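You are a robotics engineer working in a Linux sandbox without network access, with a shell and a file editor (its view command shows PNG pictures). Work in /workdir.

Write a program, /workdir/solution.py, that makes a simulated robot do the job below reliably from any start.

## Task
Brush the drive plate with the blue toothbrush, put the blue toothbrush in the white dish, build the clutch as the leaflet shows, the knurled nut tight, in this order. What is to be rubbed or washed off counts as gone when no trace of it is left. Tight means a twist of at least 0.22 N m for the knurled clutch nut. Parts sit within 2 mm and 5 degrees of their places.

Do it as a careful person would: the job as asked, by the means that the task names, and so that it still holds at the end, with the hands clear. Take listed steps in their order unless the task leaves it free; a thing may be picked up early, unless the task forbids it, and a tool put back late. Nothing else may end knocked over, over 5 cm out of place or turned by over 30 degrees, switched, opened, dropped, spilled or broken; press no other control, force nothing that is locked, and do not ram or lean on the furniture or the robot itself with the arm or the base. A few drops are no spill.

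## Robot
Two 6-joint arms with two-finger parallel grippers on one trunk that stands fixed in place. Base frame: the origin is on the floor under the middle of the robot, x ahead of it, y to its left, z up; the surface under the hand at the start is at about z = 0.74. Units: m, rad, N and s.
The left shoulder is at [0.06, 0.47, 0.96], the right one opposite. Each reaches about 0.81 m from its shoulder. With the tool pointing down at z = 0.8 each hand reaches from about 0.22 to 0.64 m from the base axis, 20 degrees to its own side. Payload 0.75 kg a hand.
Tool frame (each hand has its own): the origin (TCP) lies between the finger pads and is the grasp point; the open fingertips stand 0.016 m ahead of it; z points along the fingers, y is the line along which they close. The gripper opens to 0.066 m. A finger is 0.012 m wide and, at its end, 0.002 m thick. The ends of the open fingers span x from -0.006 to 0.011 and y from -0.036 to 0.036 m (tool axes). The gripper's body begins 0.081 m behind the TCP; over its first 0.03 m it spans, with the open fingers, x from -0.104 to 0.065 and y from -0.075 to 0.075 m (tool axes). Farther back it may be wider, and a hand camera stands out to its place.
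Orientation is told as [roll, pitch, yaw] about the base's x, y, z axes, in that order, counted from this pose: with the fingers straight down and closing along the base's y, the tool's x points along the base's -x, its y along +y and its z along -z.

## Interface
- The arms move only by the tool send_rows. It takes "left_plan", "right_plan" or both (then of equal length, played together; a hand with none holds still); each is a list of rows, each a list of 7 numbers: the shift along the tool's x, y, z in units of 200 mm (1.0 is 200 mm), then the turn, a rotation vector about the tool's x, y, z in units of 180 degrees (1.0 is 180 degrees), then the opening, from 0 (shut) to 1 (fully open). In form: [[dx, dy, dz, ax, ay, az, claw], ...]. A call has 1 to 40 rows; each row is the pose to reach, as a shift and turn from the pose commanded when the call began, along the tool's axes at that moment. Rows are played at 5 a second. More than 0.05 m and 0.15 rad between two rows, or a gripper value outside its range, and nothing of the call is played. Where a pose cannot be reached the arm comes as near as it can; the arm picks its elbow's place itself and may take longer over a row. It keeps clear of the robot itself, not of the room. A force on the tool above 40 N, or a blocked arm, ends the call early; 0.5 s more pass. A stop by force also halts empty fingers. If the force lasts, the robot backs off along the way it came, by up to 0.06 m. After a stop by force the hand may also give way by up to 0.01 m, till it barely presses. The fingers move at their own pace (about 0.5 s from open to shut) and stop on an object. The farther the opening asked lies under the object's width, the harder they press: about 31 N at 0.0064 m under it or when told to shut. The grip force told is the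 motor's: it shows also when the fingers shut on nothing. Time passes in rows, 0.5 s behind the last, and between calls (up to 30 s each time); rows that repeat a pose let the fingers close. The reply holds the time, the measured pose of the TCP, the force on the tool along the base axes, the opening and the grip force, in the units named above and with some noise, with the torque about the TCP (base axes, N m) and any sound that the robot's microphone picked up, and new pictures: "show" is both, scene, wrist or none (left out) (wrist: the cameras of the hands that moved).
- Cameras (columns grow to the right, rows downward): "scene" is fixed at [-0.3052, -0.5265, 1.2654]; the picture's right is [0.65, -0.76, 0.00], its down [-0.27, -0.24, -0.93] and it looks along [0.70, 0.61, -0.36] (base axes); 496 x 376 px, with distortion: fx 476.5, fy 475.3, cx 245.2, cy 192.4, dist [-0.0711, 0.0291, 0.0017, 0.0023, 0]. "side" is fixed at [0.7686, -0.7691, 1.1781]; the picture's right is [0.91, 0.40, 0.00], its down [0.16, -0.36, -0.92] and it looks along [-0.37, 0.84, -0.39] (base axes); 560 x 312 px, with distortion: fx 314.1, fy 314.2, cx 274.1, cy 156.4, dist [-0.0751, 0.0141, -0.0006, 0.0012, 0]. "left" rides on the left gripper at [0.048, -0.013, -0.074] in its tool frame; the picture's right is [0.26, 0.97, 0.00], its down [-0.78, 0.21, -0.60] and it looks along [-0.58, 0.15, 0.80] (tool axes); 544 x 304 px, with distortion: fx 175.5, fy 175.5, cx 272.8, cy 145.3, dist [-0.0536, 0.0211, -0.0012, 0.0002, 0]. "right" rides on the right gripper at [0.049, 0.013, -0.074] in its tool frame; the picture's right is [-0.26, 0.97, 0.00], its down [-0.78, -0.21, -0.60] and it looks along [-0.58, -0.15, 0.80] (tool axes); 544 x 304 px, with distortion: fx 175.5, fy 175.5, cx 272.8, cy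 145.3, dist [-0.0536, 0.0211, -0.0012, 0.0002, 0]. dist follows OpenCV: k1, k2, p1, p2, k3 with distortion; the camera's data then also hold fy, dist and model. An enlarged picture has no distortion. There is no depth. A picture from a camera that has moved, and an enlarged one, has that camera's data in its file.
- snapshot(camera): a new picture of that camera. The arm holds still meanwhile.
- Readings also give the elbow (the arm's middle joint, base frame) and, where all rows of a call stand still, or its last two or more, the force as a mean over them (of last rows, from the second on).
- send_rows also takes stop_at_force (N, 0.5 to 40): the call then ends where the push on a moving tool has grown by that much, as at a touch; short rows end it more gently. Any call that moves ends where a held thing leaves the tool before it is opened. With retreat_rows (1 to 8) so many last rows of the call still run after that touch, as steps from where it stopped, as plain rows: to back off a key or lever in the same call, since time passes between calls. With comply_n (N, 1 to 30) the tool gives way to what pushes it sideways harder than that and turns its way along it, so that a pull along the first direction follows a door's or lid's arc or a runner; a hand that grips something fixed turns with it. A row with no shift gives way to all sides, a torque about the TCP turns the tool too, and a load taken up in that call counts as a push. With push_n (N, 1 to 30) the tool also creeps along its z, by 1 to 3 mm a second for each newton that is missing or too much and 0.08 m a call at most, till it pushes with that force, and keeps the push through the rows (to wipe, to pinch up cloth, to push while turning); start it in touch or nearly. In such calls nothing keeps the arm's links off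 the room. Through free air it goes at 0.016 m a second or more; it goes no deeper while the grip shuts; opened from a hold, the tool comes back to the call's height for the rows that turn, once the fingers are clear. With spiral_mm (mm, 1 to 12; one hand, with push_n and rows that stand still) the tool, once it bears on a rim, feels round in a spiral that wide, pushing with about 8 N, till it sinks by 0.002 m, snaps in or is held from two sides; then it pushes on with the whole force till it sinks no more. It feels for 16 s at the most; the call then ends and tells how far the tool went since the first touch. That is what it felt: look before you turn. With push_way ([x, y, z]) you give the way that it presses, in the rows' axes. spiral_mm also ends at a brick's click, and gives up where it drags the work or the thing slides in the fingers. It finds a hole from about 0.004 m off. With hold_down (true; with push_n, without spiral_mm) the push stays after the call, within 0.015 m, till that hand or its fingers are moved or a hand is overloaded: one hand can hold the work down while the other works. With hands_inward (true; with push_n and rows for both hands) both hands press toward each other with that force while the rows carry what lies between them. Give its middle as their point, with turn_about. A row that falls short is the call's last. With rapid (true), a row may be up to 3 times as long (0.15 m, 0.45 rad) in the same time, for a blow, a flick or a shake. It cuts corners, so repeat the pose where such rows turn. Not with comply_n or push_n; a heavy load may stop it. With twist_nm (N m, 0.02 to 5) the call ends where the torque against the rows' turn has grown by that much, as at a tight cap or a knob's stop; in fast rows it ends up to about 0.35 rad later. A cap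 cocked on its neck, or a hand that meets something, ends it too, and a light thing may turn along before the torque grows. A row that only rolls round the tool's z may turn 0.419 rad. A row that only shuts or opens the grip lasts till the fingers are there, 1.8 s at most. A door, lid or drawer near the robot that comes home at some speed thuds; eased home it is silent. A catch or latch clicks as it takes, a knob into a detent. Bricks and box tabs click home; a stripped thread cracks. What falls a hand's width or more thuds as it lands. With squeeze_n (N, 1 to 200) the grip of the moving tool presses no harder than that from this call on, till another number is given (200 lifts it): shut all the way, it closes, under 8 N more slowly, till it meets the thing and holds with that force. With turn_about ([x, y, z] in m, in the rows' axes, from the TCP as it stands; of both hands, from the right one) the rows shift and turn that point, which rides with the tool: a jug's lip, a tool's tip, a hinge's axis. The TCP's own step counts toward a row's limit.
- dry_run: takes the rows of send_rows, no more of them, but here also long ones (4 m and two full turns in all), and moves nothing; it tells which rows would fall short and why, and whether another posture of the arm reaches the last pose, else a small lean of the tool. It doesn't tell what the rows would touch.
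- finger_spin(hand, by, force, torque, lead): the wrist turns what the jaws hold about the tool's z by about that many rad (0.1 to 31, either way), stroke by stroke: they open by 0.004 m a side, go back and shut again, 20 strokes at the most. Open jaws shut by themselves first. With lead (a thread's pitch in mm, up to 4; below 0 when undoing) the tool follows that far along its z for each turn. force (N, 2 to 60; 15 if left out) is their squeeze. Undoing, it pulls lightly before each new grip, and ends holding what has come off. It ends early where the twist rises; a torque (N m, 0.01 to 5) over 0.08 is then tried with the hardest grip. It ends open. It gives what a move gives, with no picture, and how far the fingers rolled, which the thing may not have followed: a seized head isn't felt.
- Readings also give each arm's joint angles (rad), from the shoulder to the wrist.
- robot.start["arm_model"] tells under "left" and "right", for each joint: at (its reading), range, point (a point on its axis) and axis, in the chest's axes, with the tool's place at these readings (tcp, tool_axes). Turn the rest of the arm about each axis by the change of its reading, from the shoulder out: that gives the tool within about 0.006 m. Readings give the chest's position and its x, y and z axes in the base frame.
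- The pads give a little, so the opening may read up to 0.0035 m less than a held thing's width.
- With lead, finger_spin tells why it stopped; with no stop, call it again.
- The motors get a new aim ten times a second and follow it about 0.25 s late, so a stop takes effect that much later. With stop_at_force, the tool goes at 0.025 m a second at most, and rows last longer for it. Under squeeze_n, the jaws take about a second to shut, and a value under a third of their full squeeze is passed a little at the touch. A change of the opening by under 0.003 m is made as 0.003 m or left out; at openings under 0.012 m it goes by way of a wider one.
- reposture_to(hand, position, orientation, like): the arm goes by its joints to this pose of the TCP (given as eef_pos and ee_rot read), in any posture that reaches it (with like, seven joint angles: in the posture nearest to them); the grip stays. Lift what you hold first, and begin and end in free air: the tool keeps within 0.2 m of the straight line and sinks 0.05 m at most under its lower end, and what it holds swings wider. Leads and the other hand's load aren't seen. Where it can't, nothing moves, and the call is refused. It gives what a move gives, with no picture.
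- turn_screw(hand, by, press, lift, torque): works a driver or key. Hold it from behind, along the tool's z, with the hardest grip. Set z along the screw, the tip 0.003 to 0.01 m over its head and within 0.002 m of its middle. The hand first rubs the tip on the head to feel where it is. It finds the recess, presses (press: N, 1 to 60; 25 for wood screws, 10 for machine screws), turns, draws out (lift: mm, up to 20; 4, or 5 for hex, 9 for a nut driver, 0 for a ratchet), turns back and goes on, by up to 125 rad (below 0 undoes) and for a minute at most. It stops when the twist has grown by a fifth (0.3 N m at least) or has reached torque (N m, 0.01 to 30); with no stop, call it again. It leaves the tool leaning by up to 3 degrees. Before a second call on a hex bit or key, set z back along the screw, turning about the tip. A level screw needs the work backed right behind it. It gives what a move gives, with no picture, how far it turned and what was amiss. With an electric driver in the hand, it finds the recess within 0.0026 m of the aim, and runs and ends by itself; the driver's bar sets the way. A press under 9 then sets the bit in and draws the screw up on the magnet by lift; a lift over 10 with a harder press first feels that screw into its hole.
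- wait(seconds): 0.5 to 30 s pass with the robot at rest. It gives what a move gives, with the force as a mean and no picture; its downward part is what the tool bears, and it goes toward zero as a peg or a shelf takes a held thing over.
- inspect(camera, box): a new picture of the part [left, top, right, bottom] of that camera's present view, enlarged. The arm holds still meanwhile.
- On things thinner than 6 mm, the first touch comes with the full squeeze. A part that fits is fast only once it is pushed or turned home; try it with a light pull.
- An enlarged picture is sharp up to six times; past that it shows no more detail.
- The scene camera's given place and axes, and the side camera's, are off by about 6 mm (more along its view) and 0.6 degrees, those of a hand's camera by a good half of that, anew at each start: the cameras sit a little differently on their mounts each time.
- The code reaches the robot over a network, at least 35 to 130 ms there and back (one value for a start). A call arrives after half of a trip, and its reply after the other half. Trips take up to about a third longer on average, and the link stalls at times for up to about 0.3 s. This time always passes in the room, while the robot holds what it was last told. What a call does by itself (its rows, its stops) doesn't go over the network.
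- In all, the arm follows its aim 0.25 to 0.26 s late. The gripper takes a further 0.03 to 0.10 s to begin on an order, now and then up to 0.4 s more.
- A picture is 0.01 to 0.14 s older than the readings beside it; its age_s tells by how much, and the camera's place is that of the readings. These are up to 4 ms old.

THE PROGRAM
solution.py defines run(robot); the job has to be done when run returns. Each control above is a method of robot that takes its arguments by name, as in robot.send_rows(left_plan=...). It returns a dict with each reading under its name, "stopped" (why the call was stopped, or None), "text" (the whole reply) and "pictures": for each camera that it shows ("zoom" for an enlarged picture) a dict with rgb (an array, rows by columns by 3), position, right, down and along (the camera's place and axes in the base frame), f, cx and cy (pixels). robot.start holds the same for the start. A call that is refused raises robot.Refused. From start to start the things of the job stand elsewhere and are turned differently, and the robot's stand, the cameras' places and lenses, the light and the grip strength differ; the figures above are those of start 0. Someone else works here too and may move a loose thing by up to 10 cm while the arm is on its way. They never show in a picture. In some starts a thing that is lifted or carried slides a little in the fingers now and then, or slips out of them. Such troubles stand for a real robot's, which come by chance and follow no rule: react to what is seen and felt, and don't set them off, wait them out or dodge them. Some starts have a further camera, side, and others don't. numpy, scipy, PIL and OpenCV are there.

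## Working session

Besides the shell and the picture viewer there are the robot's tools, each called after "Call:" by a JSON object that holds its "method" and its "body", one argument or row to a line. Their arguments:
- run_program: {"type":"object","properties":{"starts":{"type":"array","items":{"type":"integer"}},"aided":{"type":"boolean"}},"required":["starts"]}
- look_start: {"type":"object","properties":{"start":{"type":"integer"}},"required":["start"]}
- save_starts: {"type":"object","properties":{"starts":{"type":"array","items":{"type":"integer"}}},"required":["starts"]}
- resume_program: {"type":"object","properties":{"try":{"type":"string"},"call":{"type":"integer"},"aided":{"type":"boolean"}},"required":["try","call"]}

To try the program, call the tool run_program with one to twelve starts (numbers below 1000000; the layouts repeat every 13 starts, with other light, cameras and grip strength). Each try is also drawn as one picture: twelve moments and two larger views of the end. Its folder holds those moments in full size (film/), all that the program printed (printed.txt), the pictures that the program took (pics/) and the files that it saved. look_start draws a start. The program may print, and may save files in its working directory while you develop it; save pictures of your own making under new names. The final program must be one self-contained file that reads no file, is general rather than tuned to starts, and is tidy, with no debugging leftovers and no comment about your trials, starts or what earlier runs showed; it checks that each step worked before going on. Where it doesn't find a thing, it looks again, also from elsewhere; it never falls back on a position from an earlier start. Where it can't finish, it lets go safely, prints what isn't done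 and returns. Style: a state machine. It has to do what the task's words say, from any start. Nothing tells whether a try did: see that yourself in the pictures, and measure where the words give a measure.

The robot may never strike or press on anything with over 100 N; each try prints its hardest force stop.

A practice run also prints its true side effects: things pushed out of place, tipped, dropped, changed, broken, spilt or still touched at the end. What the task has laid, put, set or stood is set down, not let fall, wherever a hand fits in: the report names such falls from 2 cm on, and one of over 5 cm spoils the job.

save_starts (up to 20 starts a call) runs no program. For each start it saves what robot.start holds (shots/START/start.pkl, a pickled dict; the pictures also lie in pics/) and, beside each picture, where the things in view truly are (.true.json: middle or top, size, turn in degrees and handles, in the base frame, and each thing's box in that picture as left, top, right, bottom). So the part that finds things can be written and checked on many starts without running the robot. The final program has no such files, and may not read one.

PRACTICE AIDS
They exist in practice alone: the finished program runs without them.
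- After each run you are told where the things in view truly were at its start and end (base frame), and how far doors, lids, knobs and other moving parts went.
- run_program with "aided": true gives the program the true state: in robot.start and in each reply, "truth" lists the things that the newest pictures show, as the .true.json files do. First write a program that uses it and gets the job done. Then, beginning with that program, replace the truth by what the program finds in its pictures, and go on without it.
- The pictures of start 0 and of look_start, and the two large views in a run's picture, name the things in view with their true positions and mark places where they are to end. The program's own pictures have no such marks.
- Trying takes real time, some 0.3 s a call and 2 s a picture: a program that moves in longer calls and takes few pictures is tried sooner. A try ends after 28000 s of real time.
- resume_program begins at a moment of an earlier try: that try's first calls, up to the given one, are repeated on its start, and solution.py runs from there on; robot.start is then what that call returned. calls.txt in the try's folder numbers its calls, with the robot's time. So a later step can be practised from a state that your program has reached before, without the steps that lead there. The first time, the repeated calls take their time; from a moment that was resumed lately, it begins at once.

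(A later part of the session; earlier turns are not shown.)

```bash
cd /workdir; cat src/k_hand.py src/m_job.py
```

```text
# ----------------------------------------------------------------------------- a hand at work

class Mishap(Exception):
    """A step went wrong in a way that a fresh look may mend."""


class Search:
    """Where an opening may be, given the places at which a part has met its rim."""

    GRID = np.stack(np.meshgrid(*[np.arange(-4, 4.01, 0.2)] * 2), -1) * MM

    def __init__(self, window):
        self.window = window
        self.belief = (1 + np.sum(self.GRID ** 2, -1) / MM ** 2) ** -2.0

    def missed(self, place):
        self.belief *= 1 - 0.85 * np.exp(-np.sum((self.GRID - place) ** 2, -1) / self.window ** 2)

    def best(self):
        chance = cv2.GaussianBlur(self.belief, (0, 0), 0.6 * self.window / (0.2 * MM))
        return np.r_[self.GRID[np.unravel_index(np.argmax(chance), chance.shape)], 0]


class Hand(Arm):
    """An arm at work: it looks at things, takes them and sets them down."""

    def __init__(self, robot, name, world):
        super().__init__(robot, name)
        self.world, self.calibration = world, Calibration(self)
        self.held = None            # the thing in the hand
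        self.hold = None            # the grip that was chosen for it
        self.grasp = None           # the tool's pose in that thing's frame, as last seen

    # -- travelling

    def bulk(self):
        """Points on the hand and on what it holds, in the tool frame."""
        points = np.r_[finger_points(max(self.width, self.claw * OPENING)), BODY]
        return np.r_[points, move(inv(self.grasp), self.held.kind.points)] if self.held else points

    def travel(self, T):
        """Go to a pose, as low as is safe but over everything on the way."""
        points = self.bulk()
        poses = [self.tool_at(q) for q in [self.goal] + self.sweep(self.joints_for(T))]
        lifts = np.pad([self.world.lift(move(P, points)) for P in poses], 1, "edge")
        way = [self.raised(P, lifts[k:k + 3].max()) for k, P in enumerate(poses)]
        route = self.line(way[0], 15 * MM) + [self.joints_for(way[0])] * int(lifts[0] > 10 * MM)
        for start, end in zip(way, way[1:]):
            route += self.line(end, 40 * MM, start)
        route += [route[-1]] * int(lifts[-1] > 10 * MM) + self.line(T, 12 * MM, way[-1])
        self.need(self.send(route + route[-1:], learn=length(route[-1] - self.goal)))

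    def need(self, arrived):
        """Raise a mishap if a move was cut short or the held thing has gone."""
        if self.held and self.width < 0.5 * self.hold.width:
            lost = self.let_go()
            raise Mishap(f"the {lost.kind.name} slipped out of the hand")
        if not arrived:
            raise Mishap(f"the {self.name} arm was stopped")

    def park(self):
        side = np.sign(self.chain.shoulder[1])
        self.travel(pose(self.chain.shoulder + [0.24, 0.04 * side, -0.02], leaning(0.15 * side, 0)))

    def view_pose(self, point, distance, turn=0.0, lean=0.0):
        """A pose from which the camera sees a point behind the fingers."""
        home, points = self.bearing(point), self.bulk()
        for farther in (0, 0.03, 0.06):
            for angle in sorted(np.arange(-0.3, 1.1, 0.05), key=lambda angle: abs(angle - lean)):
                R = rot(polar(angle, home - np.pi / 2)) @ leaning(home + turn, 0)
                ray = unit(R @ [-0.3, self.mount[1, 3] * (40 if self.held else -5), 1.0])
                T = pose(point - ray * (distance + farther) - R @ self.mount[:3, 3], R)
                if self.strain(T) < 4 and self.world.clearance(move(T, points)) > 20 * MM:
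                    return T
        return None

    def view(self, point, distance, turn=0.0, lean=0.0):
        """Go where the camera sees a point; False if there is no such place."""
        T = self.view_pose(point, distance, turn, lean)
        if T is not None:
            self.travel(T)
        return T is not None

    # -- looking

    def picture(self, points, margin=0.0, hide_held=False):
        """A picture enlarged round points in the room, with the fingers struck out."""
        points = (points[:, None] + polar(margin, spokes(4))).reshape(-1, 3)
        view = self.look(move(inv(self.tool @ self.mount), points))
        mask_fingers(view, self.width, self.mount)
        if hide_held:
            mask(view, move(inv(self.grasp @ self.mount), self.held.kind.points))
        return view

    def camera(self, view):
        return self.tool_at(view.q) @ self.mount

    def hiders(self, view, thing):
        """What may hide a thing, with its pose in the camera."""
        back = inv(self.camera(view))
        near = [(other.kind.shape, back @ other.T) for other in self.world.things
                if other is not thing and other.kind.shape.solids
                and length(other.middle - thing.middle) < other.kind.radius + thing.kind.radius + 0.02]
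        if self.held and self.held is not thing:
            near.append((self.held.kind.shape, inv(self.grasp @ self.mount)))
        return near

    def learn_mount(self):
        """Find how the camera sits on the hand, from the fingers in its pictures."""
        for width in (0.6 * OPENING, OPENING):
            self.grip(width)
            shape, T = finger_shape(self.width, self.mount), inv(self.mount)
            view = self.look(move(T, shape.rows[:, :3]), 0.25)
            _, found = view.match(shape, T, 0.08 * view.f, blur=1.5)
            fit = refine(shape, pose(found[:3, 3], T[:3, :3]), [(view, np.eye(4), [])],
                         scatter(4 * MM, 0.01), 10, T)
            if fit.share > 0.6:
                self.calibration.add_mount(fit)

    def sight(self, thing, doubt, turn, view=None):
        """Look at a thing that may be this far off its pose, and correct the pose.
        A large thing at a known height also improves the calibration. False if it is not there."""
        kind, calibration = thing.kind, self.calibration
        view = view or self.picture(thing.points, 3 * doubt + 3 * MM, self.held and self.held.kind is BRUSH)
        landmark = kind in LANDMARKS and not thing.fitted and thing.level is not None
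        spread = calibration.doubt(view, thing.T, thing.spot) + scatter([doubt, doubt, 0], [0, 0, turn])
        if thing.lying:
            spread = carry(pose(axes=thing.T[:3, :3].T)) @ scatter([doubt, doubt, MM], [0, DEG, turn])
            spread = spread @ carry(pose(axes=thing.T[:3, :3])) + calibration.doubt(view, thing.T)
        others = self.hiders(view, thing)
        fit = locate(view, kind.shape, inv(self.camera(view)) @ thing.T,
                     spread + scatter(2.5 * MM, DEG) * landmark, others)
        self.note("sight", view, kind, fit, thing.T)
        if fit.share < 0.5 or fit.count < 20:
            return False
        if landmark:
            if thing.spot not in calibration.spots:
                thing.spot = Spot(self.camera(view) @ fit.T, thing.level)
            calibration.add(view, thing.spot, fit)
            fit = refine(kind.shape, fit.T, [(view, np.eye(4), others)],
                         calibration.doubt(view, thing.spot.T, thing.spot), 2,
                         inv(self.camera(view)) @ thing.spot.T)
        T = self.camera(view) @ fit.T
        thing.T = T if thing.lying else flat(*T[:3, 3], yaw_of(T))
        return True

    def note(self, *what):
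        pass

    def calibrate(self, thing, distance):
        """Look at a thing from five sides, to find the errors in the arm's readings."""
        seen, doubt, turn = 0, 15 * MM, np.pi * (thing.kind is PLATE) + 4 * DEG
        for aside, lean, scale in ((0, 0, 1.1), (1.2, 0.3, 1), (-1.2, 0.15, 1), (0, 0.6, 1), (-0.3, 0.1, 0.9)):
            if self.view(thing.middle, distance * scale, aside, lean) and self.sight(thing, doubt, turn):
                seen, doubt, turn = seen + 1, 2 * MM, DEG
        return seen >= 4

    def check_hold(self, loose):
        """See how the thing lies in the hand; `loose` widens the search for it."""
        kind, G = self.held.kind, self.grasp
        self.held.T = self.tool @ inv(G)
        view = self.picture(self.held.points, 5 * MM * loose)
        pads = flat(*move(G, TIP), np.arctan2(-G[0, 1], G[1, 1]))
        spread = scatter(np.array([1, 0.3, 0.5]) * MM * loose, np.array([0.4, 1, 2]) * DEG * loose)
        fit = locate(view, kind.shape, inv(G @ self.mount), carry(pads) @ spread @ carry(pads).T,
                     self.hiders(view, self.held))
        self.note("hold", view, kind, fit, self.held.T)
        if fit.share > 0.45 and fit.count > 12:
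            self.grasp = inv(self.mount @ fit.T)
            return True
        return False

    # -- taking and setting down

    def take(self, thing, grip):
        """Come down on a thing, close on it and lift it."""
        self.claw = grip.opening / OPENING
        self.travel(shifted(thing.T @ grip.T, UP * (thing.kind.height + 14 * MM)))
        if not self.sight(thing, 2 * MM, 1.5 * DEG):
            raise Mishap(f"the {thing.kind.name} is not where it was")
        T = thing.T @ grip.T
        self.need(self.poise(shifted(T, UP * 5 * MM), within=1.0 * MM))
        for attempt in range(5):
            self.need(self.stroke(shifted(T, -UP * 1.2 * MM * grip.flush), 9 * MM, not grip.flush))
            miss = self.miss(T)
            self.note("take", miss)
            if length(miss[:2]) < 1.5 * MM and (grip.flush or abs(miss[2]) < 0.8 * MM):
                break
        if not grip.flush:
            self.ease()
        self.grip(0, 6, squeeze_n=200)
        G = inv(thing.T) @ self.tool
        self.note("closed", self.miss(T))
        if not -4 * MM < self.width - grip.width < 2.5 * MM:
            self.release(grip.opening, 30 * MM)
            raise Mishap(f"the fingers missed the {thing.kind.name}")
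        self.held, self.hold = thing, grip
        self.grasp = G @ pose((0, (inv(G) @ grip.T)[1, 3], 0))
        self.world.things.remove(thing)
        self.need(self.slide(self.raised(T, 35 * MM), 6 * MM))
        self.check_hold(2.5)

    def let_go(self):
        """Give the held thing back to the world, where the hand last had it."""
        thing, self.held = self.held, None
        thing.T, thing.spot, thing.rest, thing.level = self.tool @ inv(self.grasp), None, None, None
        self.world.things.append(thing)
        return thing

    def release(self, opening, rise):
        """Open the fingers and draw the hand straight up."""
        if self.held:
            self.let_go()
        self.ease()
        self.grip(opening)
        self.slide(self.raised(self.tool, rise), 6 * MM)

    def held_miss(self, T):
        """By what the held thing is off from a pose."""
        return (self.tool @ inv(self.grasp))[:3, 3] - T[:3, 3]

    def enter(self, gate, depth, window, tries=10):
        """Peck the held part past a rim that it meets at the pose `gate`; False if it will not go."""
        search, bias = Search(window), np.zeros(3)
        for _ in range(tries):
            aim = search.best()
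            self.need(self.stroke(shifted(gate, aim + bias - UP * depth) @ self.grasp, depth + 5 * MM))
            miss = self.held_miss(gate)
            self.note("peck", miss, aim, bias)
            if miss[2] < -0.5 * depth:
                return True
            search.missed(miss[:2])
            bias[:2] += 0.5 * (aim - miss)[:2]
        return False

    def settle(self, T):
        """Lower the held part to a pose until it bears; the height by which it stays short."""
        self.need(self.slide(shifted(T, -UP * 1.5 * MM) @ self.grasp, 3 * MM))
        for beyond in (3.5 * MM, 5.5 * MM):
            if self.held_miss(T)[2] > 1.5 * MM:
                self.need(self.slide(shifted(T, -UP * beyond) @ self.grasp, 3 * MM))
        self.note("settle", self.held_miss(T))
        return self.held_miss(T)[2]


LANDMARKS = (JIG, PLATE, FRICTION, STEEL, COVER)


# ----------------------------------------------------------------------------- the job

HUB_TOP, SHAFT_TOP, STUD_TOP = 55 * MM, 88.5 * MM, 102.5 * MM
# The parts in the leaflet's order, with the heights of their undersides on the jig.
STEPS = ([(FRICTION, 45.8 * MM), (STEEL, 49.8 * MM), (FRICTION, 51.8 * MM), (PLATE, 52.4 * MM)]
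         + [(SPRING, 55.4 * MM)] * 7 + [(COVER, 77.6 * MM), (NUT, 90.0 * MM)])


class Job:
    """The state machine. Each state is a method that returns the next one."""

    def __init__(self, robot):
        self.robot, self.world = robot, World()
        self.planner = Planner(self.world)
        self.left, self.right = (self.hand(name) for name in ("left", "right"))
        self.step = 0

    def hand(self, name):
        return Hand(self.robot, name, self.world)

    # -- finding

    def approach(self, hand, thing):
        """Look at a thing from close by."""
        distance = 0.12 + 0.8 * min(thing.kind.radius, 0.1)
        if not hand.view(thing.middle, distance):
            return False
        if hand.sight(thing, 8 * MM, 8 * DEG):
            if thing.rest:
                thing.rest.T = flat(*thing.T[:2, 3], TABLE, yaw_of(thing.rest.T))
            return True
        return False

    def align(self, by_left, by_right):
        """Make both arms agree on a point that they have seen; the turns that this takes."""
        hands = self.left, self.right
        ways = [np.cross(UP, by_left - hand.chain.shoulder)[:2] * sign for hand, sign in zip(hands, (1, -1))]
        angles = np.linalg.solve(np.column_stack(ways), (by_right - by_left)[:2])
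        return [hand.calibration.swing(angle) for hand, angle in zip(hands, angles)]

    # -- moving a part on the table

    def plan_shift(self, hand, thing, user, onward):
        """The grip and the place with which a hand best puts a part ready for its user.
        onward(part) tells the cost of the work that is to follow."""
        best = None, None, np.inf
        for spot in self.world.free_spots(thing, [hand.chain.shoulder, user.chain.shoulder]):
            for yaws in HEADINGS[::2, None] if thing.kind is PLATE else [HEADINGS]:
                self.world.things.remove(thing)
                later = onward(Thing(thing.kind, flat(*spot, yaws[0])))
                self.world.things.append(thing)
                if later < best[2]:
                    grip, place, cost = self.planner.best(hand, thing, [flat(*(spot + UP * MM), yaw) for yaw in yaws])
                    if later + cost < best[2]:
                        best = grip, shifted(place, -UP * MM), later + cost
        return best

    def set_down(self, hand, place):
        """Stand the held part on the table and let go of it."""
        thing = hand.held
        hand.travel(shifted(place, UP * 15 * MM) @ hand.grasp)
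        hand.check_hold(1.5)
        low = max(0.0, -move(hand.grasp, finger_points(hand.width))[:, 2].min())
        hand.need(hand.poise(shifted(place, UP * (low + 5 * MM)) @ hand.grasp, within=1.5 * MM))
        hand.need(hand.stroke(shifted(place, UP * (low - 0.7 * MM)) @ hand.grasp, 8 * MM))
        hand.note("set", hand.held_miss(place))
        hand.release(hand.width + 8 * MM, 40 * MM)
        thing.T, thing.level = flat(*thing.T[:2, 3], TABLE, yaw_of(thing.T)), TABLE

    # -- brushing

    def brush_grip(self, brush, plate):
        """The grip on the brush with which the hand best reaches all over the plate."""
        hand, centre = self.right, plate.T[:3, 3]
        home = hand.bearing(centre)
        poses = [flat(*(centre + polar(53 * MM, home + angle, 6 * MM)), home) @ SCRUBBING for angle in spokes(4)]

        def cost(grip):
            return (self.planner.cost(hand, brush.T @ grip.T, grip.opening, 30 * MM, [brush, brush.rest])
                    + sum(min(hand.strain(T @ grip.T), 50) for T in poses) + abs(tilt_of(grip.T) - 10 * DEG))

        return min(grips_for(brush), key=cost)

    def lanes(self, plate, first):
        """Strokes that cover the plate, as the poses of the bristles' tip at their ends, from the
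        plate's middle. They run to and from the shoulder, as the arm is too soft in any other way."""
        hand, frame = self.right, self.face(plate)
        held = move(SCRUBBING, np.r_[move(hand.grasp, finger_points(hand.width)), BRUSH.points])
        held = held[held[:, 2] < 32 * MM]
        keep_off = np.where(held[:, 2] < 4 * MM, 23 * MM, 19.5 * MM)
        xs, lanes = np.arange(-60, 61, 4) * MM, []
        for y in np.arange(first, 58 * MM, 8 * MM):
            toes = np.c_[xs, np.full_like(xs, y)]
            wanted = np.hypot(xs, y) < 58 * MM
            runs = []
            for aside in np.array([0, 25, -25, 50, -50, 75, -75, 100, -100]) * DEG:
                points = toes[:, None] + move(flat(0, 0, 0, aside), held)[:, :2]
                free = wanted & np.all(np.linalg.norm(points, axis=2) > keep_off, 1)
                for k in np.flatnonzero(free):
                    free[k] = hand.strain(frame @ flat(xs[k], y, 0, aside) @ SCRUBBING @ hand.grasp) < 8
                labels, count = label(free)
                runs += [(aside, labels == k + 1) for k in range(count)]
            while runs:
                gains = [np.sum(wanted & run) * (1 - 0.25 * abs(aside)) for aside, run in runs]
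                aside, run = runs.pop(int(np.argmax(gains)))
                if np.sum(wanted & run) < 3:
                    continue
                ends = [flat(x, y, 0, aside) for x in xs[run][[0, -1]]]
                if all(self.world.clearance(move(frame @ T @ SCRUBBING @ hand.grasp, hand.bulk()) + UP * 4 * MM,
                                            [plate]) > 7 * MM for T in ends):
                    lanes.append(ends)
                    wanted &= ~run
        return sorted(lanes, key=lambda ends: (round(yaw_of(ends[0]), 2), ends[0][1, 3]))

    def face(self, plate):
        """The middle of the plate's face, turned to look away from the right shoulder."""
        return flat(*move(plate.T, UP * 6.15 * MM), self.right.bearing(plate.T[:3, 3]))

    # -- building

    def places(self, kind, height):
        """The poses in which a part may be put on the jig."""
        jig = self.world.one(JIG).T
        if kind in WALL_GRIPS:
            count = round(2 * np.pi / kind.shape.period)
            return [jig @ flat(0, 0, HUB_TOP + 2 * MM, yaw) for yaw in spokes(count, KEY)]
        if kind is PLATE:
            return [jig @ flat(0, 0, height, KEY)]
        if kind is SPRING:
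            holes = move(self.world.one(PLATE).T, HOLES)
            standing = [spring.T[:3, 3] for spring in self.world.all(SPRING) if spring.fitted]
            return [flat(*hole, yaw) for hole in holes for yaw in HEADINGS
                    if all(length(hole - other) > 10 * MM for other in standing)]
        return [jig @ flat(0, 0, height, yaw) for yaw in HEADINGS]

    def above(self, kind, height):
        """How high over its place a part has to be to clear the stud."""
        return 18 * MM if kind is SPRING else STUD_TOP + 8 * MM - (HUB_TOP if kind in WALL_GRIPS else height)

    def line_up(self, base, place, rim):
        """Hold the part just over the rim that it has to pass, and see both from there.
        `place` gives the part's pose at a height, from the pose of its base."""
        hand = self.left
        for loose in (1.0,):
            hand.need(hand.poise(place(rim + 4 * MM) @ hand.grasp, inv(hand.grasp)[:3, 3]))
            hand.check_hold(loose)
            hand.sight(base, 0.7 * MM, 0.4 * DEG)
        hand.need(hand.poise(place(rim + 4 * MM) @ hand.grasp, inv(hand.grasp)[:3, 3]))

    def fit_disc(self, place, height):
        """The inner finger stops on the hub, so the disc goes on with its far side low and drops the rest."""
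        hand, jig = self.left, self.world.one(JIG)
        yaw = yaw_of(inv(jig.T) @ place)

        def dipped(lift):
            tips = move(hand.grasp, finger_points(hand.width)[:16])
            near = unit(np.r_[tips.mean(0)[:2], 0])
            inner = (tips @ near).min()
            top = HUB_TOP + max(0.0, 0.6 * MM - tips[:, 2].min())
            dip = np.clip((top - height - 0.8 * MM) / (inner + 50 * MM), 0, 5 * DEG)
            tilted = pose(UP * (top - dip * inner + lift), rot(np.cross(near, UP) * dip))
            return jig.T @ flat(0, 0, 0, yaw) @ tilted

        hand.need(hand.slide(dipped(18 * MM) @ hand.grasp, 8 * MM))
        self.line_up(jig, dipped, 4 * MM)
        bias = np.zeros(3)
        for attempt in range(8):
            hand.need(hand.stroke(shifted(dipped(-0.5 * MM), bias) @ hand.grasp, 10 * MM))
            miss = hand.held_miss(dipped(0))
            hand.note("disc", miss, yaw_of(inv(dipped(0)) @ hand.tool @ inv(hand.grasp)), dipped(0))
            if length(miss[:2]) < (0.5 + 0.05 * attempt) * MM and miss[2] < (1.2 + 0.1 * attempt) * MM:
                break
            bias[:2] -= 0.5 * miss[:2]
        hand.release(hand.width + 6 * MM, STUD_TOP - HUB_TOP + 10 * MM)
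        return jig.T @ flat(0, 0, height, yaw)

    def fit_plate(self, place, height):
        hand, jig = self.left, self.world.one(JIG)

        def at(z):
            return jig.T @ flat(0, 0, z, KEY)

        self.line_up(jig, at, STUD_TOP)
        if not (hand.enter(at(STUD_TOP), 6 * MM, 2 * MM) and hand.enter(at(SHAFT_TOP), 6 * MM, 1.2 * MM)):
            raise Mishap("the drive plate does not go onto the shaft")
        if hand.settle(at(height)) > 2.5 * MM:
            raise Mishap("the drive plate does not go home")
        hand.release(hand.width + 10 * MM, 40 * MM)
        return at(height)

    def fit_spring(self, place, height):
        hand, plate = self.left, self.world.one(PLATE)
        hole = inv(plate.T) @ place

        def at(z):
            return flat(*move(plate.T, hole[:3, 3] * [1, 1, 0] + UP * z), yaw_of(place))

        self.line_up(plate, at, 6 * MM)
        if not hand.enter(at(5.8 * MM), 4.5 * MM, 0.9 * MM):
            raise Mishap("the spring does not go into its hole")
        hand.settle(at(1.5 * MM))
        hand.release(hand.width + 8 * MM, 40 * MM)
        return at(0)

    def fit_cover(self, place, height):
        hand, jig, plate = self.left, self.world.one(JIG), self.world.one(PLATE)

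        def at(z):
            return flat(*move(jig.T, UP * z), yaw_of(place))

        rim = plate.T[2, 3] - jig.T[2, 3] + PLATE.height
        hand.need(hand.slide(at(rim + 12 * MM) @ hand.grasp, 6 * MM))
        self.line_up(jig, at, rim)
        if not hand.enter(at(rim), 5 * MM, 1.2 * MM):
            raise Mishap("the spring cover does not go over the hub")
        if hand.settle(at(height)) > 2.5 * MM:
            raise Mishap("the spring cover does not go home")
        hand.release(hand.width + 10 * MM, 35 * MM)
        return at(height)

    def turning_range(self, grasp, yaw):
        """The yaws between which the hand can turn the nut."""
        hand, jig = self.left, self.world.one(JIG).T

        def free(angle):
            T = flat(*move(jig, UP * 91 * MM), angle) @ grasp
            return (self.planner.cost(hand, T, 46 * MM, 8 * MM, self.world.all(NUT)) < 6
                    and abs(wrap(np.arctan2(-T[0, 1], T[1, 1]) - hand.bearing(jig[:3, 3]))) < 2.4)

        ends = []
        for way in (5 * DEG, -5 * DEG):
            angle = yaw
            while free(angle + way) and abs(angle - yaw) < 2 * np.pi:
                angle += way
            ends.append(angle)
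        return ends
```

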